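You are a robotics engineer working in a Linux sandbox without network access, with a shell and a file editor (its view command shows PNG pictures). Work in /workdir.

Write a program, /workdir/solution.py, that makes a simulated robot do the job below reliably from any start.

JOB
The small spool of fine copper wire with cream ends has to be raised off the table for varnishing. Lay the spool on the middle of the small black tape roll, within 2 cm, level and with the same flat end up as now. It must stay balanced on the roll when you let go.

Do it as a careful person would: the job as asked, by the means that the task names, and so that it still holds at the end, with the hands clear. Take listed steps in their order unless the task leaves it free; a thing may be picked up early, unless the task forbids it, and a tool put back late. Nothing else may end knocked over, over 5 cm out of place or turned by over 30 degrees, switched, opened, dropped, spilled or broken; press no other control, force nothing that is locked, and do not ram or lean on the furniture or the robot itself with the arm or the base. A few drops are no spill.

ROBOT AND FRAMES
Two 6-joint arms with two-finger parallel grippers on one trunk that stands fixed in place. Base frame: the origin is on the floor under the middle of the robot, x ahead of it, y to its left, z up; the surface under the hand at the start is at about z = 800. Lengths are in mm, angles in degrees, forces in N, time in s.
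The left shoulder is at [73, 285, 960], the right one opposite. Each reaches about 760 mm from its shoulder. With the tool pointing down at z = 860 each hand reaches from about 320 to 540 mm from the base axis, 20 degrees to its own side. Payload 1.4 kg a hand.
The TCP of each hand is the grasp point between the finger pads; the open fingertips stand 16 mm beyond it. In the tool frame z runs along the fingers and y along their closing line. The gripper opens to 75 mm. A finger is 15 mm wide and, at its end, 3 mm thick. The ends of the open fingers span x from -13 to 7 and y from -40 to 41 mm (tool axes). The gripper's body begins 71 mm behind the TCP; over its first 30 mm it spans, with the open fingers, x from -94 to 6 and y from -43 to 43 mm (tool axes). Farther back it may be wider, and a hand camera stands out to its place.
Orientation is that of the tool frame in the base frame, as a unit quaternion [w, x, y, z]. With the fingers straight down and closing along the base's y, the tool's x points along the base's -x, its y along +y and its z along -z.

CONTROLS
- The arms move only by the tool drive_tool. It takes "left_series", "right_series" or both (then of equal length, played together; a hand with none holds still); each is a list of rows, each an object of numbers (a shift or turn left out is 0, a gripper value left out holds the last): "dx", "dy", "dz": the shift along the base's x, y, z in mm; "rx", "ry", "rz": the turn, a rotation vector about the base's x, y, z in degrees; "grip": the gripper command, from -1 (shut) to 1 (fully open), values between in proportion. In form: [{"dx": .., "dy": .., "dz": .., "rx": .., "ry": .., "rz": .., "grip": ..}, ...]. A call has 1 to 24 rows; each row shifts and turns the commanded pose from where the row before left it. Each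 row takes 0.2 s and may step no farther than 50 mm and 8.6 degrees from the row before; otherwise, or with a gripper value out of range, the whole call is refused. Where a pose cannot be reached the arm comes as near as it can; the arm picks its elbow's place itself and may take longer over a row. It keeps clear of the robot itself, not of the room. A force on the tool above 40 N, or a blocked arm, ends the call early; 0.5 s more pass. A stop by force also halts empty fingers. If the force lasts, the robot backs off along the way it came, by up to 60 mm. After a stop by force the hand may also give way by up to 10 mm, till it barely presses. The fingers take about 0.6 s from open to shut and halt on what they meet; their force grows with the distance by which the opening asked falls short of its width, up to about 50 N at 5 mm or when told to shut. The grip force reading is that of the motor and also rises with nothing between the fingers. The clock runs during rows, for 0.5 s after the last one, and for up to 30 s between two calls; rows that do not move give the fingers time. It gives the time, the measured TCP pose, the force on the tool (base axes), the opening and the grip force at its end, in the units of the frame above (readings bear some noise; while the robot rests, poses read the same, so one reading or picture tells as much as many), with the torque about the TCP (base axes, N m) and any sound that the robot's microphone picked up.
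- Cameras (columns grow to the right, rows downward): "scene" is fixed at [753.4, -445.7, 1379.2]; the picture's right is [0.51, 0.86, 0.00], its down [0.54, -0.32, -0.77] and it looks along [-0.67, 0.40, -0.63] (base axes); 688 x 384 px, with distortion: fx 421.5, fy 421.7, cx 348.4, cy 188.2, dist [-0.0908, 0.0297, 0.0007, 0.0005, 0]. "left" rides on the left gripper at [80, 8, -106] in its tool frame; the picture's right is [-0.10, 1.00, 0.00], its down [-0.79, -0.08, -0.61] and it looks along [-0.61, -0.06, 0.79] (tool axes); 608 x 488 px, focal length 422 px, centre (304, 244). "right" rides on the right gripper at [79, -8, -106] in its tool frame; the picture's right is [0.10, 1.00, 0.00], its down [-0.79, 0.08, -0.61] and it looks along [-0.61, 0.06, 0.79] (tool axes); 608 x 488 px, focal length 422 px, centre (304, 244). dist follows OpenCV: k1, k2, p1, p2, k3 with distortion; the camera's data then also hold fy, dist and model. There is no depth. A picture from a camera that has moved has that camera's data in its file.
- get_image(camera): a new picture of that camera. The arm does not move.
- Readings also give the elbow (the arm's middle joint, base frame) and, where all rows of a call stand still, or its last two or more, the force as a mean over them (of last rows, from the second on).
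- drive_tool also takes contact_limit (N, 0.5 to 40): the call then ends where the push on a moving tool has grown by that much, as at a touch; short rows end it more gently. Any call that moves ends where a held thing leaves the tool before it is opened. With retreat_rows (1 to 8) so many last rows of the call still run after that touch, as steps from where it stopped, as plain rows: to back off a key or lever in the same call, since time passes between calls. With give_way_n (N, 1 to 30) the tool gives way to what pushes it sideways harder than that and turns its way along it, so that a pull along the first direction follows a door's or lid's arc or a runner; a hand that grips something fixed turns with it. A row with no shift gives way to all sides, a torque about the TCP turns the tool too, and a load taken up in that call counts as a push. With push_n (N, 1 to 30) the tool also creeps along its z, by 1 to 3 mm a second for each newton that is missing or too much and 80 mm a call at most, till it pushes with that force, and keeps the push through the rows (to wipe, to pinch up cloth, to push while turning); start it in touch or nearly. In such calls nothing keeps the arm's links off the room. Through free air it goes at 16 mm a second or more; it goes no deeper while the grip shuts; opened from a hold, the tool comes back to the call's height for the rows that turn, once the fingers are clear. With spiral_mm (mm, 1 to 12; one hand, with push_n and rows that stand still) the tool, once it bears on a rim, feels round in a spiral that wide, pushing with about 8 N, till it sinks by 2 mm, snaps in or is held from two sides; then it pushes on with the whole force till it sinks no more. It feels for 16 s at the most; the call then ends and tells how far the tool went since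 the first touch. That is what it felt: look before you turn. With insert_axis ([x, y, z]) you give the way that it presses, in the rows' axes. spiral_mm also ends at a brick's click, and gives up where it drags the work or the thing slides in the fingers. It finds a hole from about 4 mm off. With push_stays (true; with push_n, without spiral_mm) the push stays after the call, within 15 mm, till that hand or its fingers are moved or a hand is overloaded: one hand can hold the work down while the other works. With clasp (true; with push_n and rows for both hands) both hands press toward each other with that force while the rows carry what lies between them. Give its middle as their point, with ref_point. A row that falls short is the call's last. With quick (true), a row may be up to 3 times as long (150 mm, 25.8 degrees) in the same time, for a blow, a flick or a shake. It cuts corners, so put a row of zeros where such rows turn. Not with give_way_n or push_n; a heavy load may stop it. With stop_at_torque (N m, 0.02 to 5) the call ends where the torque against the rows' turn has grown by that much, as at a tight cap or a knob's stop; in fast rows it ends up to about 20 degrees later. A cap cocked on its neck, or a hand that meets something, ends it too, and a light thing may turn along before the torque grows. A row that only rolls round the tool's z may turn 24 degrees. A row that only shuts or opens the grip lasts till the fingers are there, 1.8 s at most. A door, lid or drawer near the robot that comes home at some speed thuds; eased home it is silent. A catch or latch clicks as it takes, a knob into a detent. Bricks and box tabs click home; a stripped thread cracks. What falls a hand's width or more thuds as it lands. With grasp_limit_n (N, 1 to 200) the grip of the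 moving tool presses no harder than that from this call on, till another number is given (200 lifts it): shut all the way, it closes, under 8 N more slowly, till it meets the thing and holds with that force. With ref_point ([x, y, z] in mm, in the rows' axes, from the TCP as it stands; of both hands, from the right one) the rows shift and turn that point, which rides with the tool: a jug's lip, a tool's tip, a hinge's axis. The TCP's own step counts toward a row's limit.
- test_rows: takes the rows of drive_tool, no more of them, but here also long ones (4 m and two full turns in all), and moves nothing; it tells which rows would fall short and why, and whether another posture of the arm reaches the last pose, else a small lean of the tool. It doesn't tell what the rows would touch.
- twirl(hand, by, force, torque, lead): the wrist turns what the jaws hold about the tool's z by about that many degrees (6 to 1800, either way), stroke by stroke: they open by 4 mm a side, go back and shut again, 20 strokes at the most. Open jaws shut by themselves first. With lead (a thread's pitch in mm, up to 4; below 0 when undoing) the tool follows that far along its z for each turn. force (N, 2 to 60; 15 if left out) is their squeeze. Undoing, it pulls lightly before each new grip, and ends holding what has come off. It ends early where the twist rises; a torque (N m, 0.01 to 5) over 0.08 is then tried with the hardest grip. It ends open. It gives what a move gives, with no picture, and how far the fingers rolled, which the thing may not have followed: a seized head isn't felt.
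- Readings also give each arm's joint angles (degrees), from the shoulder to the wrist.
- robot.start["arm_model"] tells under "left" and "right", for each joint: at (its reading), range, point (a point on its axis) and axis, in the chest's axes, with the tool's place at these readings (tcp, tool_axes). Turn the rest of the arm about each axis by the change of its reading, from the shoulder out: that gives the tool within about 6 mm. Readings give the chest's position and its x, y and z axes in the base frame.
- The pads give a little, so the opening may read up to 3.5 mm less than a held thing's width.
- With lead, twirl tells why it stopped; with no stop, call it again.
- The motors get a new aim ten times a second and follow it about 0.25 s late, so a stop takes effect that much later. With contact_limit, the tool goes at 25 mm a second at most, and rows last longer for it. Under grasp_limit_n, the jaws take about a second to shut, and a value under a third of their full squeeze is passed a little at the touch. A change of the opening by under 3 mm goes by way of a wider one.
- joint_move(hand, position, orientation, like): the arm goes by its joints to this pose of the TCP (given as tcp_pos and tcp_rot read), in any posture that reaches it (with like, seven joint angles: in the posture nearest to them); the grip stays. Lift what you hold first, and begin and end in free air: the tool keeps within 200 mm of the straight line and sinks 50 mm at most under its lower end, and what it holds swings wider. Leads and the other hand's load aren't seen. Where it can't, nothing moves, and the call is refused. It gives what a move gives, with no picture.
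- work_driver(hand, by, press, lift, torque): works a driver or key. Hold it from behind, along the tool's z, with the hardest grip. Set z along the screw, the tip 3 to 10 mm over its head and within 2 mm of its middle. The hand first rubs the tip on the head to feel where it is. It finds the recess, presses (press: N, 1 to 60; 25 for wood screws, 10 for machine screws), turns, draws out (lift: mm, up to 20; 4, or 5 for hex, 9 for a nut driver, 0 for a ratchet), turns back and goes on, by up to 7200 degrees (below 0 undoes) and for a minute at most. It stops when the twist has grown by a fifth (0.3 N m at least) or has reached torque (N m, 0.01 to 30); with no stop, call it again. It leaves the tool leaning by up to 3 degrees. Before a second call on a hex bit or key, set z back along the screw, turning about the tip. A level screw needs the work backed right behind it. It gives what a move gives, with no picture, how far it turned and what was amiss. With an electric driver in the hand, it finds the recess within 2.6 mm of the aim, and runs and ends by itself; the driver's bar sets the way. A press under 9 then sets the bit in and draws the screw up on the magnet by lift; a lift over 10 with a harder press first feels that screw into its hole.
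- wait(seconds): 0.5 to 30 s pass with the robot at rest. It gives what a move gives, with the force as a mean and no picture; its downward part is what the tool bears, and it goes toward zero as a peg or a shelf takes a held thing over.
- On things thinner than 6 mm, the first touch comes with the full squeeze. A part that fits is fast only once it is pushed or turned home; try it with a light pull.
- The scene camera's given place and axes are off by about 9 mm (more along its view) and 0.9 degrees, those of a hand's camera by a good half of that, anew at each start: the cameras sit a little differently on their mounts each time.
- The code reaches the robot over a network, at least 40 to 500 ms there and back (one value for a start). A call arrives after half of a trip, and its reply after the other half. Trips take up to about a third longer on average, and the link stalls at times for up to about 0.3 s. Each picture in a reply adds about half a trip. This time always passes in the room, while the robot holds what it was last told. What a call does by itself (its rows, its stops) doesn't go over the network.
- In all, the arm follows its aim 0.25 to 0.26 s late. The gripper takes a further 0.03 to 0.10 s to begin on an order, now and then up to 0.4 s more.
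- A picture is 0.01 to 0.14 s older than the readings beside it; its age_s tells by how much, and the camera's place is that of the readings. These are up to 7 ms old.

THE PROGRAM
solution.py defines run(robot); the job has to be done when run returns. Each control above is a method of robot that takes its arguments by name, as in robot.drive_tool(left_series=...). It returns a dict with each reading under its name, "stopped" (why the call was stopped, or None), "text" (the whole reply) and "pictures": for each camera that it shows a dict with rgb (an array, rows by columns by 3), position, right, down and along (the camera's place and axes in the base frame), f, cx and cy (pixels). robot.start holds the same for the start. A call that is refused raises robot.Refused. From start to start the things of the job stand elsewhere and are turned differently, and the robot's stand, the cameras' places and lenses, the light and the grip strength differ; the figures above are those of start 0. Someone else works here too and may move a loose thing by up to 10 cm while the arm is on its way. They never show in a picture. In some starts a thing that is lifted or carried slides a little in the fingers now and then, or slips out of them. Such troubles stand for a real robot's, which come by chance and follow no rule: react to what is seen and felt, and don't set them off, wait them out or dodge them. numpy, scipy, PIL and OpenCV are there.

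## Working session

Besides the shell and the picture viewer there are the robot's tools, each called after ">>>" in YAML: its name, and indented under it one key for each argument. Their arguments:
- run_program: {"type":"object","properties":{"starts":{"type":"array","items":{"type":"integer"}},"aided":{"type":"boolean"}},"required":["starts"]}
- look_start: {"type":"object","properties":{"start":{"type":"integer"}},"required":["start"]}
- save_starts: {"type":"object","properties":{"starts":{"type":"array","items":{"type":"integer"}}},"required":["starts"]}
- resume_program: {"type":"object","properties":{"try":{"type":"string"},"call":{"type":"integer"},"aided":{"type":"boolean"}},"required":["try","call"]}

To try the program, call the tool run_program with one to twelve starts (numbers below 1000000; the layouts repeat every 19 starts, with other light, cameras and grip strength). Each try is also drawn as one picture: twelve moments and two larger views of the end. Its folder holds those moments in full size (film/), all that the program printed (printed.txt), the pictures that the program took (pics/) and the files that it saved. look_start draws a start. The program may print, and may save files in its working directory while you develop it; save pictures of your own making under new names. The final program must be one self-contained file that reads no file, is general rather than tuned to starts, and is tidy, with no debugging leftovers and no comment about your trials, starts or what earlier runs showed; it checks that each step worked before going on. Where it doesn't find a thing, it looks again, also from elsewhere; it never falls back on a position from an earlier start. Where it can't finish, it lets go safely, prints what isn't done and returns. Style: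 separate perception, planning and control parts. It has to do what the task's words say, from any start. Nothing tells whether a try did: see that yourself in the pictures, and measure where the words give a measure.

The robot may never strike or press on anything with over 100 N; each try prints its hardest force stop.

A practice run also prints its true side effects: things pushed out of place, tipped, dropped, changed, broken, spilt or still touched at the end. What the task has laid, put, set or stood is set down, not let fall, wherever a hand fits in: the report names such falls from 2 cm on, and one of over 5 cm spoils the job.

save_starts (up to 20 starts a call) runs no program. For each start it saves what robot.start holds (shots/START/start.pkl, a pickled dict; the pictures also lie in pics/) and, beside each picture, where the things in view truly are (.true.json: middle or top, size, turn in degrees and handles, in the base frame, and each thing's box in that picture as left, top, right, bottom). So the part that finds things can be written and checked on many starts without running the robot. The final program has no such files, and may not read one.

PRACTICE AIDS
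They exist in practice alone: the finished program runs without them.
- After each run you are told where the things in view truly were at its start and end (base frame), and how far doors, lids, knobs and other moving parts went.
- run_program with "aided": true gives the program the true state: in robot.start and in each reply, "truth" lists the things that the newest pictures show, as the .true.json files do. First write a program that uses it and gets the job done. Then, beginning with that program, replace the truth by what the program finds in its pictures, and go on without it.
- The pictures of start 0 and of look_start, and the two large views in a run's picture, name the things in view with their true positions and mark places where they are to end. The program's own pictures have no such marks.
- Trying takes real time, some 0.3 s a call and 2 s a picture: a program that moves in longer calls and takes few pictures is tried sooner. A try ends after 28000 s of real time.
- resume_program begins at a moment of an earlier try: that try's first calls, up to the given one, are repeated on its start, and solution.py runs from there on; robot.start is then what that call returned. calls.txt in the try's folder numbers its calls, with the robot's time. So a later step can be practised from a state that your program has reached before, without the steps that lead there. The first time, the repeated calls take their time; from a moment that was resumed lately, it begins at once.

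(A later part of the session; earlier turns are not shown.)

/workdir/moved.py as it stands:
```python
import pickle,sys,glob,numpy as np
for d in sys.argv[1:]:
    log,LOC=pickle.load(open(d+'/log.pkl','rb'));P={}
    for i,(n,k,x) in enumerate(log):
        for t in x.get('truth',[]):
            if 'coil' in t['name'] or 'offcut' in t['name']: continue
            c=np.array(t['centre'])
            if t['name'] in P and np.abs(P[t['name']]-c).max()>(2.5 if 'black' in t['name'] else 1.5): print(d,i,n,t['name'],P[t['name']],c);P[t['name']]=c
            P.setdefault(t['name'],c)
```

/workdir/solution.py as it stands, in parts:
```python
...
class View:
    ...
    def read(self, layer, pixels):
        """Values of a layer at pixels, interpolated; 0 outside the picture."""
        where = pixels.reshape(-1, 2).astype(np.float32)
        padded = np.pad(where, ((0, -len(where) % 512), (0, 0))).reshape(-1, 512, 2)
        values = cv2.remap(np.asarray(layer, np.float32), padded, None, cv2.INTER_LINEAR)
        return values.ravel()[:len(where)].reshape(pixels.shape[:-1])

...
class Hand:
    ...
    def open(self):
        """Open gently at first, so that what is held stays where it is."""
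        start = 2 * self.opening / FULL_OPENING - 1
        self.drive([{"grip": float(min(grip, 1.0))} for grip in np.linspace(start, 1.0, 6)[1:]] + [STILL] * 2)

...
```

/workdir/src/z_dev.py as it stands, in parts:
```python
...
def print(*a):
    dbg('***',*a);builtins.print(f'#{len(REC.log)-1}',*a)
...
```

```bash
cd /workdir && sed -n 420,830p solution.py
```

```text
    """The mount which lays the outlines of both fingers on the picture's edges."""
    lengths = np.r_[0.0, np.cumsum(np.linalg.norm(np.diff(FINGER_OUTLINE, axis=0), axis=1))]
    stations = np.linspace(0.0, lengths[-1], 60)
    line = np.stack([np.interp(stations, lengths, column) for column in FINGER_OUTLINE.T], 1)
    points, outward = [], []
    for side in (-1.0, 1.0):
        points.append(position + rotation.apply(finger(line, side, opening)))
        along = unit(np.gradient(view.project(points[-1]), axis=0))
        outward.append(side * along[:, ::-1] * [1.0, -1.0])
    points, outward = np.concatenate(points), np.concatenate(outward)
    brightness = np.exp(view.light)

    def best_of(shifts, roll, gap):
        pixels = view.moved(0.0, roll).project(points - rotation.apply(shifts)[:, None])
        contrast = view.read(brightness, pixels + gap * outward) - view.read(brightness, pixels - gap * outward)
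        scores = np.tanh(np.maximum(contrast, 0.0) / 0.25).mean(1)
        best = np.argmax(scores)
        return scores[best], Mount(shifts[best], roll, (contrast[best] > 0.08).reshape(2, -1).mean(1).min())

    mount = Mount(np.zeros(3))
    for reach, step, rolls, gap in ((19.5, 1.5, (-1.0, 0.0, 1.0), 3.0),
                                    (3.0, 0.5, (-1.0, -0.5, 0.0, 0.5, 1.0), 1.5),
                                    (1.0, 0.2, (-0.4, -0.2, 0.0, 0.2, 0.4), 1.0)):
        offsets = np.arange(-reach, reach + step / 2, step)
        shifts = mount.shift + grid(offsets, offsets, offsets)
        _, mount = max((best_of(shifts, mount.roll + roll, gap) for roll in rolls), key=lambda fit: fit[0])
    return mount


class Surroundings:
    """A map of the table round a place on it, from views of one hand's camera.

    Its layers: taken (by a thing, or beyond the table's edge), tall (taken, but not
    by the low black roll or the table's dark side), and unseen.
    """
    STEP = 4.0

    def __init__(self, place, reach, views, leave_out=()):
        offsets = np.arange(-reach, reach + 1.0, self.STEP)
        self.corner = place + offsets[0]
        self.cells = place + grid(offsets, offsets, [0.0]).reshape(len(offsets), -1, 3)
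        seen, bare, dark = np.zeros((3, *self.cells.shape[:2]), bool)
        for view in views:
            pixels = view.project(self.cells)
            in_view = (view.read(view.clear, pixels) > 0.5) & (apart(self.cells, view.position) < 380.0)
            seen |= in_view
            bare |= in_view & (view.read(view.bare, pixels) > 0.5)
            dark |= in_view & (view.read(view.dark, pixels) > 0.5)
        for other in leave_out:
            bare |= apart(self.cells, other) < SPOOL_RADIUS + 9.0
        speck = cv2.getStructuringElement(cv2.MORPH_ELLIPSE, (5, 5))
        self.taken = cv2.morphologyEx(np.uint8(seen & ~bare), cv2.MORPH_OPEN, speck) > 0
        self.tall = cv2.morphologyEx(np.uint8(self.taken & ~dark), cv2.MORPH_OPEN, speck) > 0
        self.unseen = cv2.erode(np.uint8(~seen), speck) > 0

    def clearance(self, points, layer):
        """Distance from each point to the nearest cell of a layer."""
        distance = cv2.distanceTransform(np.uint8(~layer), cv2.DIST_L2, 5).clip(0, 100) * self.STEP
        index = np.clip(np.round((points - self.corner) / self.STEP).astype(int), 0, len(layer) - 1)
        return distance[index[..., 0], index[..., 1]]

# =============================================================================
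# Planning
# =============================================================================

USUAL_PITCH, STEEPEST_PITCH = 20.0, 39.0
EASY_REACH, FULL_REACH = 525.0, 630.0  # from the shoulder, with these two pitches
RELAY_BEYOND = 560.0
PARKING = np.array([220.0, 240.0, 980.0])  # of the left hand; the right one's is opposite
FAR_OUT = 340.0
TRAVEL_Z = 930.0

# Where the middle of a thing's top is held, in the tool frame.
GRIP_POINT = {Spool: np.array([-6.0, 0.0, -5.0]), Roll: np.array([-2.0, 0.0, 5.0])}
# How high a thing's underside is carried: as a rule, and where it may pass over other things.
LOW_CARRY, HIGH_CARRY = {Spool: 29.0, Roll: 12.0}, 45.0
# How far from a wanted spot a thing may be set down on the table.
LEEWAY = {Spool: 200.0, Roll: 20.0}


def tool_rotation(yaw, pitch):
    """Fingers down and pitched forward toward the yaw's direction, closing level."""
    return Rotation.from_euler("z", yaw, True) * Rotation.from_euler("y", 180.0 - pitch, True)


def yaw_of(rotation):
    closing = rotation.apply([0.0, 1.0, 0.0])
    return np.degrees(np.arctan2(-closing[0], closing[1]))


def reach_needed(hand, *places):
    return max(apart(hand.shoulder, place) for place in places)


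def in_easy_reach(hand, spots, farthest):
    reach = apart(spots, hand.shoulder)
    return (reach < farthest + 1.0) & (reach > 220.0) & (spots[:, 0] > 230.0)


def pitch_for(reach):
    """A pitch lets the camera see under the held spool, and more of it gives more reach."""
    return float(np.interp(reach, (EASY_REACH, FULL_REACH), (USUAL_PITCH, STEEPEST_PITCH)))


def choose_hand(hands, working, spool, roll):
    """The hand that takes the spool, and where it leaves it for the other one, if it has to."""
    if working is not None and reach_needed(working, spool, roll) < RELAY_BEYOND:
        return working, None
    alone = min(hands, key=lambda hand: reach_needed(hand, spool, roll))
    first, second = (min(hands, key=lambda hand: reach_needed(hand, place)) for place in (spool, roll))
    if first is not second and reach_needed(alone, spool, roll) > RELAY_BEYOND:
        between = np.array([np.clip(min(spool[0], roll[0]), 380.0, 440.0), 0.0, TABLE_Z])
        if reach_needed(second, between, roll) < reach_needed(alone, spool, roll) - 20.0:
            return first, between
    return alone, None


def lookout(hand, place):
    """A pose from which the hand's camera sees a place and the table round it."""
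    yaw, reach = hand.bearing(place), reach_needed(hand, place)
    back = np.interp(reach, (230.0, 275.0, EASY_REACH, FULL_REACH), (20.0, 65.0, 65.0, 135.0))
    return at_height(place, TRAVEL_Z) - back * heading(yaw), tool_rotation(yaw, pitch_for(reach))


def ranked_yaws(surroundings, obstacles, place, axis, bearing):
    """Yaws of the tool at a thing, the best first.

    What counts is room for the fingers, little twist, and closing level across a thing that leans.
    """
    yaws = bearing + np.arange(-70.0, 71.0, 10.0)
    fingers = grid((-12.0, 0.0, 10.0), (-46.0, -39.0, 39.0, 46.0), [0.0])
    footprints = place + np.stack([Rotation.from_euler("z", yaw, True).apply(fingers) for yaw in yaws])
    crowding = np.maximum(20.0 - surroundings.clearance(footprints, obstacles), 0.0)
    slant = np.abs(heading(yaws + 90.0) @ axis)
    return yaws[np.argsort(crowding.max(1) + crowding.mean(1) + 0.15 * np.abs(yaws - bearing) + 80.0 * slant)]


def free_spot(surroundings, hand, thing, wanted, keep_off):
    """The spot for a thing near the wanted one where the table was seen to be bare, or None."""
    spots = surroundings.cells.reshape(-1, 3)
    room = surroundings.clearance(spots, surroundings.taken | surroundings.unseen)
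    for other in keep_off:
        room = np.minimum(room, apart(spots, other) - ROLL_RADIUS - 12.0)
    distance = apart(spots, wanted)
    usable = ((room > thing.radius + 12.0) & (distance < LEEWAY[thing])
              & in_easy_reach(hand, spots, max(reach_needed(hand, wanted), EASY_REACH)))
    cost = distance + 3.0 * np.maximum(65.0 - room, 0.0)
    return spots[usable][np.argmin(cost[usable])] if usable.any() else None


def route(surroundings, hand, start, goal):
    """The corners of a short way from start to goal that passes over nothing but the table."""
    vias = grid_around((start + goal) / 2, 200.0, 20.0)
    vias = vias[in_easy_reach(hand, vias, reach_needed(hand, start, goal))]
    if not len(vias):
        return [goal]
    shares = np.linspace(0.0, 1.0, 25)[:, None, None]
    cost = 0.0
    for end in (start, goal):
        room = surroundings.clearance(end + shares * (vias - end), surroundings.taken)
        crowding = np.maximum(50.0 - room, 0.0)
        cost = cost + apart(vias, end) * (1.0 + 0.02 * (crowding ** 2).mean(0))
    via = vias[np.argmin(cost)]
    detour = apart(via, start) + apart(via, goal) - apart(start, goal)
    return [via, goal] if detour > 2.0 else [goal]


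def waypoints(surroundings, thing, start, ends):
    """Places a short way apart along a route: low where it was seen to be clear, else high."""
    points = [start]
    for end in ends:
        points.extend(np.linspace(points[-1], end, max(round(apart(points[-1], end) / 80.0), 1) + 1)[1:])
    legs = np.linspace(points[:-1], points[1:], 10)
    tight = surroundings.clearance(legs, surroundings.tall | surroundings.unseen).min(0) < thing.radius + 11.0
    heights = np.where(np.r_[tight, False] | np.r_[False, tight], HIGH_CARRY, LOW_CARRY[thing])
    return points + heights[:, None] * UP


def way_in(position, shoulder):
    """Points from far out at the side straight in, bowing round the arm's own shoulder."""
    end = np.sign(shoulder[1]) * PARKING[1]
    ys = np.linspace(position[1], end, int(abs(position[1] - end) / 15.0) + 2)
    bow = 125.0 * np.sqrt(ramp(np.abs(ys - shoulder[1]), 105.0, 30.0))
    xs = np.maximum.accumulate(np.maximum(position[0], shoulder[0] + bow))
    return np.stack([xs, ys, np.full_like(ys, position[2])], axis=1)


# =============================================================================
# Control
# =============================================================================

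GRIP_FORCE = 18.0
STILL = {"dz": 0.0}


def rotation_from(quaternion):
    return Rotation.from_quat(np.roll(quaternion, -1))


def make_row(shift, turn=(0.0, 0.0, 0.0)):
    return dict(zip(("dx", "dy", "dz", "rx", "ry", "rz"), map(float, [*shift, *turn])))


class Hand:
    """One arm with its gripper and camera.

    Positions are as the motors read them, and so are the places that this
    hand's camera gives; orientations are corrected by the lean that it has seen.
    """

    def __init__(self, robot, name):
        self.robot, self.name = robot, name
        self.side = 1.0 if name == "left" else -1.0
        self.shoulder = np.add(robot.start["chest position"], robot.start["arm_model"][name]["point"][0])
        self.mount = Mount(np.zeros(3))
        self.arm_lean = Rotation.identity()
        self.note(robot.start)
        self.stood_out = self.side * self.position[1] > FAR_OUT

    def note(self, reply):
        self.position = np.array(reply[f"{self.name}_tcp_pos"], float)
        self.read_rotation = rotation_from(reply[f"{self.name}_tcp_rot"])
        self.opening = reply[f"{self.name}_gripper_width"]

    def bearing(self, place):
        """The direction from the shoulder to a place."""
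        return np.degrees(np.arctan2(*(place - self.shoulder)[1::-1]))

    def lean_at(self, position):
        """The turn from the read orientation to the true one. It swings round with the arm."""
        swing = Rotation.from_euler("z", self.bearing(position), True)
        return swing * self.arm_lean * swing.inv()

    @property
    def rotation(self):
        return self.lean_at(self.position) * self.read_rotation

    def level_on(self, axis):
        """Take this axis, as just seen, to be truly upright."""
        swing = Rotation.from_euler("z", self.bearing(self.position), True)
        self.arm_lean = turn_between(swing.inv().apply(axis), UP) * self.arm_lean

    def in_base(self, tool_points):
        return self.position + self.rotation.apply(tool_points)

    def picture(self):
        return self.robot.get_image(camera=self.name)["pictures"][self.name]

    def view(self, picture):
        """The view of a picture taken where the hand now is, with the gripper masked."""
        lean = self.lean_at(self.position)
        view = View(picture, self.position + lean.apply(picture["position"] - self.position),
                    lean.apply([picture["right"], picture["down"], picture["along"]]))
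        if self.mount.support < GOOD_SUPPORT and self.opening > FULL_OPENING - 2.0:
            mount = measure_mount(view, self.position, self.rotation, self.opening)
            if mount.support > max(self.mount.support, LEAST_SUPPORT):
                self.mount = mount
        view = view.moved(self.rotation.apply(self.mount.shift), self.mount.roll)
        margin = 3 if self.mount.support > GOOD_SUPPORT else 8 if self.mount.support else 25
        for side in (-1.0, 1.0):
            view.hide(self.in_base(finger(np.r_[FINGER_OUTLINE, FINGER_ROOT], side, self.opening)), margin)
        view.hide(self.in_base(GRIPPER_BODY), margin)
        return view

    def way_to(self, position, rotation):
        """The shift and the turn that take the tool to this pose."""
        if rotation is None:
            return position - self.position, np.zeros(3)
        turn = self.lean_at(position).inv() * rotation * self.read_rotation.inv()
        return position - self.position, turn.as_rotvec(degrees=True)

    def drive(self, rows, **options):
        """Run rows; tells why they were stopped, if they were."""
        for first in range(0, len(rows), 24):
            try:
                reply = self.robot.drive_tool(**{f"{self.name}_series": rows[first:first + 24]}, **options)
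            except self.robot.Refused as refusal:
                return f"refused: {refusal}"
            self.note(reply)
            if reply["stopped"]:
                return reply["stopped"]
        return None

    def can_reach(self, position, rotation):
        row = make_row(*self.way_to(position, rotation))
        return "fall short" not in self.robot.test_rows(**{f"{self.name}_series": [row]})["text"]

    def move(self, position, rotation=None, step=25.0, **options):
        """Go straight to a pose, easing in and out, by at most step mm a row."""
        shift, turn = self.way_to(position, rotation)
        count = int(np.ceil(1.5 * max(np.linalg.norm(shift) / step, np.linalg.norm(turn) / 7.0, 0.1)))
        progress = np.linspace(0.0, 1.0, count + 1)
        shares = np.diff(3 * progress ** 2 - 2 * progress ** 3)
        self.run_rows([make_row(share * shift, share * turn) for share in shares], **options)

    def run_rows(self, rows, **options):
        stopped = self.drive(rows, **options)
        if stopped:
            raise Trouble(f"the {self.name} arm was stopped: {stopped}")

    def touch_down(self, gap):
        """Sink in small steps until what is held is borne. False if that isn't so soon after the gap.

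        The joints' friction also halts the hand for a while, the longest as it sets out.
        """
        sunk = [0.0]
        start = self.position[2]
        while sunk[-1] < gap + 8.0:
            self.run_rows([make_row(-2.5 * UP), STILL, STILL])
            sunk.append(start - self.position[2])
            patience = 12 if sunk[-1] < 3.0 else 4 if sunk[-1] < gap - 3.0 else 2
            if len(sunk) > patience and sunk[-1] - sunk[-1 - patience] < min(0.6 * patience, 2.5):
                return True
        return False

    def pause(self):
        """Let things come to rest, and read the hand anew."""
        self.note(self.robot.wait(seconds=1.0))

    def come_in(self):
        """A hand far out at its side slides in along the bench's edge, past what juts out there."""
        if self.stood_out:
            self.stood_out = False
            way = np.diff(way_in(self.position, self.shoulder), axis=0)
            self.run_rows([make_row(shift) for shift in way])

    def rise(self, z):
        if self.position[2] < z - 10.0:
            self.move(at_height(self.position, z))

    def park(self):
        self.come_in()
        self.rise(TRAVEL_Z)
        self.move(PARKING * [1.0, self.side, 1.0], tool_rotation(0.0, 0.0), step=35.0)

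    def shut(self):
        self.run_rows([{"grip": -1.0}] + [STILL] * 2, grasp_limit_n=GRIP_FORCE)

    def open(self):
        """Open gently at first, so that what is held stays where it is."""
        start = 2 * self.opening / FULL_OPENING - 1
        self.drive([{"grip": float(min(grip, 1.0))} for grip in np.linspace(start, 1.0, 6)[1:]] + [STILL] * 2)

    def holds(self, thing):
        return 2 * thing.radius - 12.0 < self.opening < 2 * thing.radius + 6.0


# =============================================================================
# The job
# =============================================================================

ATTEMPTS, SEARCHES, PUT_BACKS = 25, 2, 6
WORK_AREA = grid(np.arange(200.0, 720.0, 3.0), np.arange(-520.0, 520.0, 3.0), [TABLE_Z])
GUARD = 15.0  # N: a push on the way down to a thing that ends the move
FIRM_GRIP = (2.0, 7.0)  # the most that the middle of the spool's top may lie along the tool's x and z
LAST_GAP = 12.0  # under a held thing, from where it is lowered by feel
MOST_LEVELLING = 15.0  # how far the tool leans to make up for a tilt of the held thing
ASTRAY = 35.0  # a roll that was knocked farther than this is put back


class Job:
    """Takes the spool to the roll, by way of the table if no one arm reaches both."""

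    def __init__(self, robot):
        self.robot = robot
        self.hands = [Hand(robot, "left"), Hand(robot, "right")]
        self.hand = None
        self.start_pictures = robot.start["pictures"]
        self.places = {Spool: None, Roll: None}  # where each thing was last seen
        self.mistaken = {Spool: [], Roll: []}  # places that a closer look ruled out
        self.roll_home = None  # where the roll lay before the spool came near it
        self.put_backs = 0
        self.views = []  # what the working hand has seen of the table
        self.table_z = TABLE_Z  # as the working hand sees it
        self.load = None  # the thing in the hand
        self.grip = None  # its place and axis in the tool frame
        self.pitch = USUAL_PITCH  # of the tool, while it holds the load

    # ----- finding things -----

    def scene_view(self):
        return View(self.robot.get_image(camera="scene")["pictures"]["scene"])

    def overviews(self):
        """Views of the table, from those at hand to those that the arms must move for."""
        if self.hand is None:
            yield View(self.start_pictures["scene"])
            for hand in self.hands:
                yield hand.view(self.start_pictures[hand.name])
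        else:
            yield self.hand.view(self.hand.picture())
            yield self.scene_view()
        for hand in self.hands:
            self.make_room(hand)
        yield self.scene_view()
        for hand in self.hands:
            self.take(hand)
            for x, y in ((400.0, 220.0), (400.0, 60.0), (320.0, -20.0), (500.0, 100.0)):
                hand.move(*lookout(hand, np.array([x, y * hand.side, TABLE_Z])))
                yield hand.view(hand.picture())

    def candidates(self, view, thing):
        within_reach = np.min([apart(WORK_AREA, hand.shoulder) for hand in self.hands], 0) < FULL_REACH + 30
        return [sighting for sighting in search(view, thing, WORK_AREA[within_reach], count=3)
                if sighting.likeness > thing.least_likeness
                and all(apart(sighting.place, place) > 40.0 for place in self.mistaken[thing])]

    def survey(self):
        """Get a rough place for each thing whose place isn't known."""
        found = {thing: [] for thing, place in self.places.items() if place is None}
        if not found:
```

```bash
cd /workdir && sed -n 830,1202p solution.py
```

```text
        if not found:
            return
        for view in self.overviews():
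            for thing in [thing for thing in found if self.places[thing] is None]:
                found[thing] += self.candidates(view, thing)
                plain = [seen for seen in found[thing] if seen.likeness > thing.plain_likeness]
                self.places[thing] = plain[0].place if plain else None
            if all(place is not None for place in self.places.values()):
                return
        for thing in [thing for thing in found if self.places[thing] is None]:
            if not found[thing]:
                self.mistaken[thing].clear()
                raise Lost(f"the {thing.name} is nowhere to be seen")
            self.places[thing] = max(found[thing], key=lambda seen: seen.likeness).place

    def look_at(self, thing, expected, axis=UP, tilt_doubt=4.0):
        """Measure a thing with the empty hand's camera, and level the hand by it if it lies flat."""
        picture = self.hand.picture()
        view = self.hand.view(picture)
        seen = locate(view, thing, expected, axis, tilt_doubt=tilt_doubt)
        if seen is not None and seen.tilt < 9.0:
            offset = turn_between(seen.axis, UP).apply(seen.place - self.hand.position)
            self.hand.level_on(seen.axis)
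            seen.place, seen.axis = self.hand.position + offset, UP
            view = self.hand.view(picture)
        self.views.append(view)
        self.places[thing] = None if seen is None else seen.place
        return seen

    def inspect(self, thing):
        """Look at a thing from above its rough place."""
        rough = at_height(self.places[thing], max(self.places[thing][2], self.table_z))
        position, rotation = lookout(self.hand, rough)
        for aside in (0.0, 50.0, -50.0):
            self.hand.move(position + aside * heading(self.hand.bearing(rough) + 90.0), rotation, step=35.0)
            seen = self.look_at(thing, rough)
            if seen is not None:
                self.mistaken[thing].clear()
                return seen
        self.mistaken[thing].append(rough)
        raise Trouble(f"the {thing.name} isn't where it seemed to be")

    def bare_spot(self, thing, wanted):
        """A spot near the wanted one to set a thing on; the spool keeps off the roll and its home."""
        reserved = (self.places[Roll], self.roll_home) if thing is Spool else ()
        surroundings = Surroundings(at_height(wanted, self.table_z), 200.0, self.views)
        spot = free_spot(surroundings, self.hand, thing, wanted, [at for at in reserved if at is not None])
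        if spot is None:
            raise Trouble(f"no bare spot for the {thing.name} is seen on the table")
        return spot

    # ----- getting ready -----

    def make_room(self, hand):
        """Park a hand, unless it already waits out of the way."""
        if hand is self.hand or hand.side * hand.position[1] < PARKING[1] - 15.0:
            hand.park()

    def take(self, hand):
        """Make this the working hand."""
        if hand is not self.hand:
            self.make_room(next(other for other in self.hands if other is not hand))
            hand.come_in()
            self.hand, self.table_z = hand, TABLE_Z
        self.views = []
        hand.rise(TRAVEL_Z)

    def choose_rotation(self, place, axis=UP, on_roll=False):
        """The tool's rotation for holding a thing at a place: fingers clear, and in reach."""
        hand = self.hand
        surroundings = Surroundings(at_height(place, self.table_z), 100.0, self.views, [place])
        obstacles = surroundings.tall if on_roll else surroundings.taken
        farther = place + 10.0 * heading(hand.bearing(place)) + (HIGH_CARRY + SPOOL_HEIGHT) * UP
        for yaw in ranked_yaws(surroundings, obstacles, place, axis, hand.bearing(place)):
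            rotation = tool_rotation(yaw, self.pitch)
            if hand.can_reach(farther, rotation) and hand.can_reach(place + SPOOL_HEIGHT * UP, rotation):
                return rotation
        raise Trouble(f"the {hand.name} arm can't reach {np.round(place)}")

    # ----- picking up -----

    def straddle(self, thing, seen):
        """Bring the open fingers down on both sides of a thing, looking on the way."""
        hand = self.hand
        rotation = self.choose_rotation(seen.place, seen.axis)
        along = rotation.apply(UP)

        def grasp_position():
            return seen.place + thing.height * seen.axis - rotation.apply(GRIP_POINT[thing])

        for short, allowed, moved in ((55.0, 8.0, 22.0), (26.0, 4.0, 8.0), (0.0, 3.5, 8.0)):
            for _ in range(4):
                guard = {"contact_limit": GUARD} if short < 50.0 else {}
                hand.move(grasp_position() - short * along, rotation, step=20.0, **guard)
                before, seen = seen, self.look_at(thing, seen.place, seen.axis, tilt_doubt=2.0)
                if seen is None or apart(seen.place, before.place) > moved:
                    raise Trouble(f"the {thing.name} has been moved")
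                miss = np.linalg.norm(grasp_position() - short * along - hand.position)
                if miss < allowed:
                    break
            if miss > 2 * allowed:
                raise Trouble(f"the fingers don't get in line with the {thing.name}")
        return seen

    def look_in_hand(self):
        """Measure the load anew; gives the view, with the load masked, and its sighting."""
        hand = self.hand
        view = hand.view(hand.picture())
        if not hand.holds(self.load):
            raise Trouble(f"the {self.load.name} isn't in the fingers")
        seen = locate(view, self.load, self.held_place, hand.rotation.apply(self.grip.axis), 24.0, 10.0)
        if seen is None:
            raise Trouble(f"the {self.load.name} isn't seen in the fingers")
        self.note_grip(seen)
        view.hide(corners(view, self.load, seen))
        return view, seen

    def note_grip(self, seen):
        to_tool = self.hand.rotation.inv()
        self.grip = Sighting(to_tool.apply(seen.place - self.hand.position), to_tool.apply(seen.axis))

    @property
    def held_place(self):
        return self.hand.in_base(self.grip.place)

    @property
    def held_height(self):
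        """Of the load's lowest point over the table."""
        dip = self.load.radius * np.linalg.norm(flat(self.hand.rotation.apply(self.grip.axis)))
        return self.held_place[2] - dip - self.table_z

    def check_grip(self):
        """The spool may go on toward the roll only while it sits well between the pads."""
        top = self.grip.place + SPOOL_HEIGHT * self.grip.axis
        tilt = turn_between(tool_rotation(0.0, self.pitch).apply(self.grip.axis), UP).magnitude()
        if top[0] > FIRM_GRIP[0] or top[2] > FIRM_GRIP[1] or np.degrees(tilt) > MOST_LEVELLING - 3.0:
            raise Trouble("the spool doesn't sit well in the fingers")

    def lift(self, height):
        """See to it that the load is at least about that high over the table."""
        for _ in range(5):
            lack = height - self.held_height
            if lack < 4.0:
                return
            self.hand.move(self.hand.position + lack * UP, step=12.0)
        if lack > 10.0:
            raise Trouble(f"the {self.hand.name} arm doesn't get the {self.load.name} up")

    def pick_up(self, thing, seen, goal):
        """Grip a thing so that the arm can take it to the goal, and lift it."""
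        self.pitch = pitch_for(reach_needed(self.hand, seen.place, goal))
        self.note_grip(self.straddle(thing, seen))
        self.load = thing
        self.hand.shut()
        self.look_in_hand()
        self.lift(max(LOW_CARRY[thing], self.held_height + 14.0))

    # ----- carrying and laying down -----

    def pose_for(self, place, rotation):
        """The tool's pose, near that rotation, which holds the load level at a place."""
        levelling = turn_between(rotation.apply(self.grip.axis), UP)
        share = min(1.0, MOST_LEVELLING / max(np.degrees(levelling.magnitude()), 1.0))
        rotation = Rotation.from_rotvec(share * levelling.as_rotvec()) * rotation
        return place - rotation.apply(self.grip.place), rotation

    def carry(self, goal, to_roll=False):
        """Carry the load low over the table, round what stands on it, to above the goal.

        Gives the tool's rotation there.
        """
        hand = self.hand
        rotation = self.choose_rotation(goal, on_roll=to_roll)
        start, goal = (at_height(place, self.table_z) for place in (self.held_place, goal))
        surroundings = Surroundings((start + goal) / 2, 340.0, self.views, [start, goal])
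        points = waypoints(surroundings, self.load, start, route(surroundings, hand, start, goal))
        twists = np.linspace(yaw_of(hand.rotation) - hand.bearing(start),
                             yaw_of(rotation) - hand.bearing(goal), len(points))
        for point, ahead, twist in zip(points, points[1:], twists[1:]):
            self.look_in_hand()
            if to_roll:
                self.check_grip()
            self.lift(point[2] - self.table_z)
            hand.move(*self.pose_for(ahead, tool_rotation(hand.bearing(ahead) + twist, self.pitch)), step=20.0)
        return rotation

    def find_roll_again(self, expected):
        """With the spool in hand, look for the roll from all sides of its last place."""
        hand = self.hand
        self.lift(HIGH_CARRY)
        start = hand.position
        for direction in (180.0, 90.0, -90.0, 0.0):
            stand = start + 70.0 * heading(hand.bearing(expected) + direction)
            if not hand.can_reach(stand, None):
                continue
            hand.move(stand, step=20.0)
            self.lift(HIGH_CARRY)
            view, _ = self.look_in_hand()
            self.views.append(view)
            roll = locate(view, Roll, expected)
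            if roll is not None:
                return roll
        self.places[Roll] = None
        raise Trouble("the tape roll is no longer seen")

    def line_up(self, rotation):
        """Bring the held spool close over the middle of the roll; gives the gap left between them."""
        for allowed in np.linspace(3.0, 6.0, 16):
            view, spool = self.look_in_hand()
            before = self.places[Roll]
            roll = locate(view, Roll, before)
            if roll is None or apart(roll.place, before) > 20.0:
                self.views, self.roll_home = [view], None
                self.places[Roll] = self.roll_home = (roll or self.find_roll_again(before)).place
                rotation = self.carry(self.places[Roll], to_roll=True)
                continue
            if roll.support < GOOD_SUPPORT:
                roll.place = (roll.place + before) / 2
            self.places[Roll], self.table_z = roll.place, roll.place[2]
            miss = apart(spool.place, roll.place)
            gap = spool.place[2] - roll.place[2] - ROLL_HEIGHT
            if apart(roll.place, before) < 4.0 and miss < allowed and spool.tilt < 3.0 and 2.0 < gap < 19.0:
                return gap
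            wanted = LAST_GAP if miss < 7.0 else max(gap, LAST_GAP)
            self.hand.move(*self.pose_for(roll.place + (ROLL_HEIGHT + wanted) * UP, rotation), step=10.0)
        raise Trouble("the spool doesn't get in line with the roll")

    def let_go(self):
        """Open the fingers and draw them off along their length."""
        hand = self.hand
        self.places[self.load], self.load = self.held_place, None
        hand.open()
        hand.move(hand.position - 50.0 * hand.rotation.apply(UP), step=12.0)

    def lay_on_roll(self):
        """Set the held spool on the roll, and let go once it is seen to rest there."""
        if self.roll_home is None:
            self.roll_home = self.places[Roll]
        rotation = self.carry(self.places[Roll], to_roll=True)
        for _ in range(3):
            borne = self.hand.touch_down(self.line_up(rotation))
            _, spool = self.look_in_hand()
            height = spool.place[2] - self.table_z
            if borne and apart(spool.place, self.places[Roll]) < 8.0 and abs(height - ROLL_HEIGHT) < 7.5:
                self.let_go()
                return
            self.lift(LOW_CARRY[Spool])
        raise Trouble("the spool doesn't come to rest on the roll")

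    def set_down(self, spot):
        """Set the load on a spot of the table."""
        rotation = self.carry(spot)
        self.look_in_hand()
        self.hand.move(*self.pose_for(spot + LAST_GAP * UP, rotation), step=10.0)
        self.lower_and_let_go()

    def lower_and_let_go(self):
        hand = self.hand
        if not hand.touch_down(self.held_height):
            hand.touch_down(10.0)
        self.let_go()

    def shift(self, thing, wanted):
        """Move a thing on the table to a bare spot near the wanted one."""
        hand = self.hand
        hand.move(*lookout(hand, wanted), step=35.0)
        self.views.append(hand.view(hand.picture()))
        seen = self.inspect(thing)
        self.table_z = seen.place[2]
        spot = self.bare_spot(thing, wanted)
        self.pick_up(thing, seen, spot)
        self.set_down(spot)

    def check_result(self):
        """The spool has to lie level and over the roll's middle, as high as it was laid."""
        hand, laid = self.hand, self.places[Spool]
        hand.pause()
        spool = locate(hand.view(hand.picture()), Spool, laid, tilt_doubt=10.0)
        self.places[Spool] = None if spool is None else spool.place
        if spool is None:
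            raise Trouble("the spool isn't seen on the roll")
        miss = apart(spool.place, self.places[Roll])
        report = f"{miss:.1f} mm off the roll's middle and tilted by {spool.tilt:.1f} degrees"
        if spool.tilt > 6.0 or miss > 11.0 or spool.place[2] < laid[2] - ROLL_HEIGHT / 2:
            raise Trouble(f"the spool doesn't lie well, {report}")
        return report

    # ----- the whole -----

    def spool_on_roll(self):
        """The spool's sighting if it has come to lie or lean on the roll and hides it, else None."""
        if apart(self.places[Spool], self.places[Roll]) > 2 * SPOOL_RADIUS + ROLL_RADIUS:
            return None
        spool = self.inspect(Spool)
        raised = spool.tilt > 9.0 or spool.place[2] > self.table_z + ROLL_HEIGHT / 2
        return spool if raised and apart(spool.place, self.places[Roll]) < SPOOL_RADIUS + ROLL_RADIUS else None

    @property
    def roll_astray(self):
        return (self.roll_home is not None and self.places[Roll] is not None
                and apart(self.places[Roll], self.roll_home) > ASTRAY)

    def put_roll_back(self):
        """A spool that slipped has knocked the roll away: clear its home, or else take it there."""
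        self.put_backs += 1
        spool = self.inspect(Spool)
        if apart(spool.place, self.roll_home) < SPOOL_RADIUS + 2 * ROLL_RADIUS:
            self.shift(Spool, spool.place)
        else:
            self.shift(Roll, self.roll_home)

    def attempt(self):
        """Move one thing once. Gives a report if the spool then lies on the roll, else None."""
        self.survey()
        hand, relay = choose_hand(self.hands, self.hand, self.places[Spool], self.places[Roll])
        goal = self.places[Roll] if relay is None else relay
        if reach_needed(hand, self.places[Spool], goal) > FULL_REACH + 30.0:
            self.places = {Spool: None, Roll: None}
            raise Trouble("the spool or the roll is out of reach")
        self.take(hand)
        if relay is not None:
            self.shift(Spool, relay)
            return None

        spool = self.spool_on_roll()
        if spool is None:
            self.table_z = self.inspect(Roll).place[2]
            if self.roll_astray and self.put_backs < PUT_BACKS:
                self.put_roll_back()
                return None
            spool = self.inspect(Spool)
        self.pick_up(Spool, spool, self.places[Roll])
        self.lay_on_roll()
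        return self.check_result()

    def clear_hand(self):
        """Leave the working hand empty, open and clear of the table."""
        hand = self.hand
        if hand is None:
            return
        hand.pause()
        if self.load is not None and hand.holds(self.load):
            with suppress(Trouble):
                self.set_down(self.bare_spot(self.load, self.held_place))
        if self.load is not None and hand.holds(self.load):
            with suppress(Trouble):
                self.lower_and_let_go()
        if self.load is not None:
            self.places[self.load], self.load = at_height(self.held_place, self.table_z), None
        if hand.opening < FULL_OPENING - 2.0:
            hand.open()
        with suppress(Trouble):
            hand.rise(TRAVEL_Z)


def run(robot):
    job = Job(robot)
    report, searches = None, 0
    for _ in range(ATTEMPTS):
        try:
            report = job.attempt()
        except Trouble as trouble:
            print(f"Trouble: {trouble}.")
            searches += isinstance(trouble, Lost)
        job.clear_hand()
        if report or searches == SEARCHES:
            break
    if report:
        print(f"Done: the spool lies on the tape roll, {report}.")
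    else:
        print("Not done: the spool does not lie on the tape roll.")
    if job.roll_astray:
        print("Not done: the tape roll is not back in its place.")
```

```bash
cd /workdir && python3 - <<'E'
import ast,re,collections
src=open('solution.py').read()
t=ast.parse(src)
words=collections.Counter(re.findall(r'[A-Za-z_][A-Za-z_0-9]*',src))
defs=set()
for n in ast.walk(t):
    if isinstance(n,(ast.FunctionDef,ast.ClassDef)): defs.add(n.name)
    if isinstance(n,ast.Name) and isinstance(n.ctx,ast.Store): defs.add(n.id)
    if isinstance(n,ast.Attribute) and isinstance(n.ctx,ast.Store): defs.add(n.attr)
    if isinstance(n,(ast.Import,ast.ImportFrom)):
        for a in n.names: defs.add(a.asname or a.name)
print('used once:',[d for d in defs if words[d]<2])
print('max line',max(len(l) for l in src.splitlines()), [i+1 for i,l in enumerate(src.splitlines()) if len(l)>112])
print([w for w in ('open(','truth','imwrite','pickle','time.') if w in src])
E
grep -n "open(" solution.py; python3 moved.py runs/017_* 2>&1 | tail -20; cat build.sh; cat src/z_dev.py
```

```text
used once: ['run']
max line 112 []
['open(']
758:    def open(self):
1061:        hand.open()
1180:            hand.open()
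runs/017_start73 25 drive_tool small black tape roll [483. -12. 807.] [477. -16. 807.]
runs/017_start73 26 wait small black tape roll [477. -16. 807.] [472. -15. 807.]
cd /workdir; cat src/a_head.py src/b_perc.py src/c_plan.py src/d_ctrl.py src/e_job.py > final.py
if [ "$1" = final ]; then cp final.py solution.py; else cat final.py src/z_dev.py $1 > solution.py; fi
python3 -c "import ast;ast.parse(open('solution.py').read())"


# ---- development wrapper ----
import pickle,traceback
np.set_printoptions(precision=1,suppress=True)
_run=run
import builtins
DBG=open('dev.txt','w')
def dbg(*a):
    builtins.print(' '.join(map(str,a)).replace('.0,',',').replace('.0]',']'),file=DBG,flush=True)
def print(*a):
    dbg('***',*a);builtins.print(f'#{len(REC.log)-1}',*a)
class Rec:
    def __init__(s,r): s.r=r;s.start=r.start;s.log=[('start',{},r.start)];s.Refused=r.Refused;s.last=r.start
    def tr(s):
        o=''
        for t in s.last.get('truth',[]):
            if 'coil' in t['name']: o+=f" S{t['centre']} t{t['tilt']}"
            if 'black' in t['name']: o+=f" R{t['centre']}"
        return o
    def __getattr__(s,n):
        def f(**k):
            x=getattr(s.r,n)(**k);s.log.append((n,k,x))
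            if 'truth' in x: s.last=x
            if n=='drive_tool':
                h='left' if 'left_series' in k else 'right';rows=k[h+'_series']
                d=np.array([sum(r.get(a,0) for r in rows) for a in('dx','dy','dz')])
                dbg(f"#{len(s.log)-1} t{x['t']} {h[0]} d{d} -> {x[h+'_tcp_pos']} F{x.get(h+'_mean force',x[h+'_contact_force'])} w{x[h+'_gripper_width']}{s.tr()} {x['stopped'] or ''}",[l for l in x['text'].split('\n') if 'sound' in l or 'hear' in l] or '')
            if n=='test_rows' and 'short' in x['text']: dbg('   test:',x['text'][:150])
            return x
        return f
_locate=locate
LOC=[]
def locate(view,thing,expected,axis=UP,reach=130.,tilt_doubt=1.):
    r=_locate(view,thing,expected,axis,reach,tilt_doubt)
    k=max([i for i,l in enumerate(REC.log) if l[0]=='get_image'])
    LOC.append((k,thing.name,view.position,view.axes,np.packbits(view.clear>.5),expected,axis,reach,tilt_doubt,r and (r.place,r.axis,r.likeness,r.support)))
    dbg(f'   #{k} {thing.name}:',r and f'{r.place} axis {np.degrees(r.axis[:2])} like {r.likeness:.2f} sup {r.support:.2f}')
    return r
_wp=waypoints
def waypoints(*a):
    r=_wp(*a);dbg('   way',np.round(r-[0,0,a[2][2]]).astype(int).tolist());return r
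def _trace(n):
    g=getattr(Job,n)
    def f(self,*a,**k):
        dbg('>',n);r=g(self,*a,**k)
        if n=='choose_rotation': x=r.apply([-1,0,0]);dbg('   yaw off',round(np.degrees(np.arctan2(x[1],x[0]))-self.hand.bearing(a[0])),'pitch',round(self.pitch))
        if n=='check_grip': dbg('   top',self.grip.place+26*self.grip.axis)
        if n=='pick_up': dbg('   grip',self.grip.place,self.grip.axis*57.3,'mount',self.hand.mount.shift,round(self.hand.mount.roll,1),round(self.hand.mount.support,2),'lean',self.hand.arm_lean.as_rotvec(degrees=True))
        if n=='survey': dbg('   ',{t.name:p for t,p in self.places.items()})
        return r
    setattr(Job,n,f)
for _n in 'check_grip survey choose_rotation straddle pick_up carry line_up lay_on_roll let_go set_down shift put_roll_back check_result clear_hand find_roll_again'.split():
    if hasattr(Job,_n): _trace(_n)
def run(robot):
    global REC
    REC=Rec(robot)
    try: _run(REC)
    finally: pickle.dump((REC.log,LOC),open('log.pkl','wb'))
```

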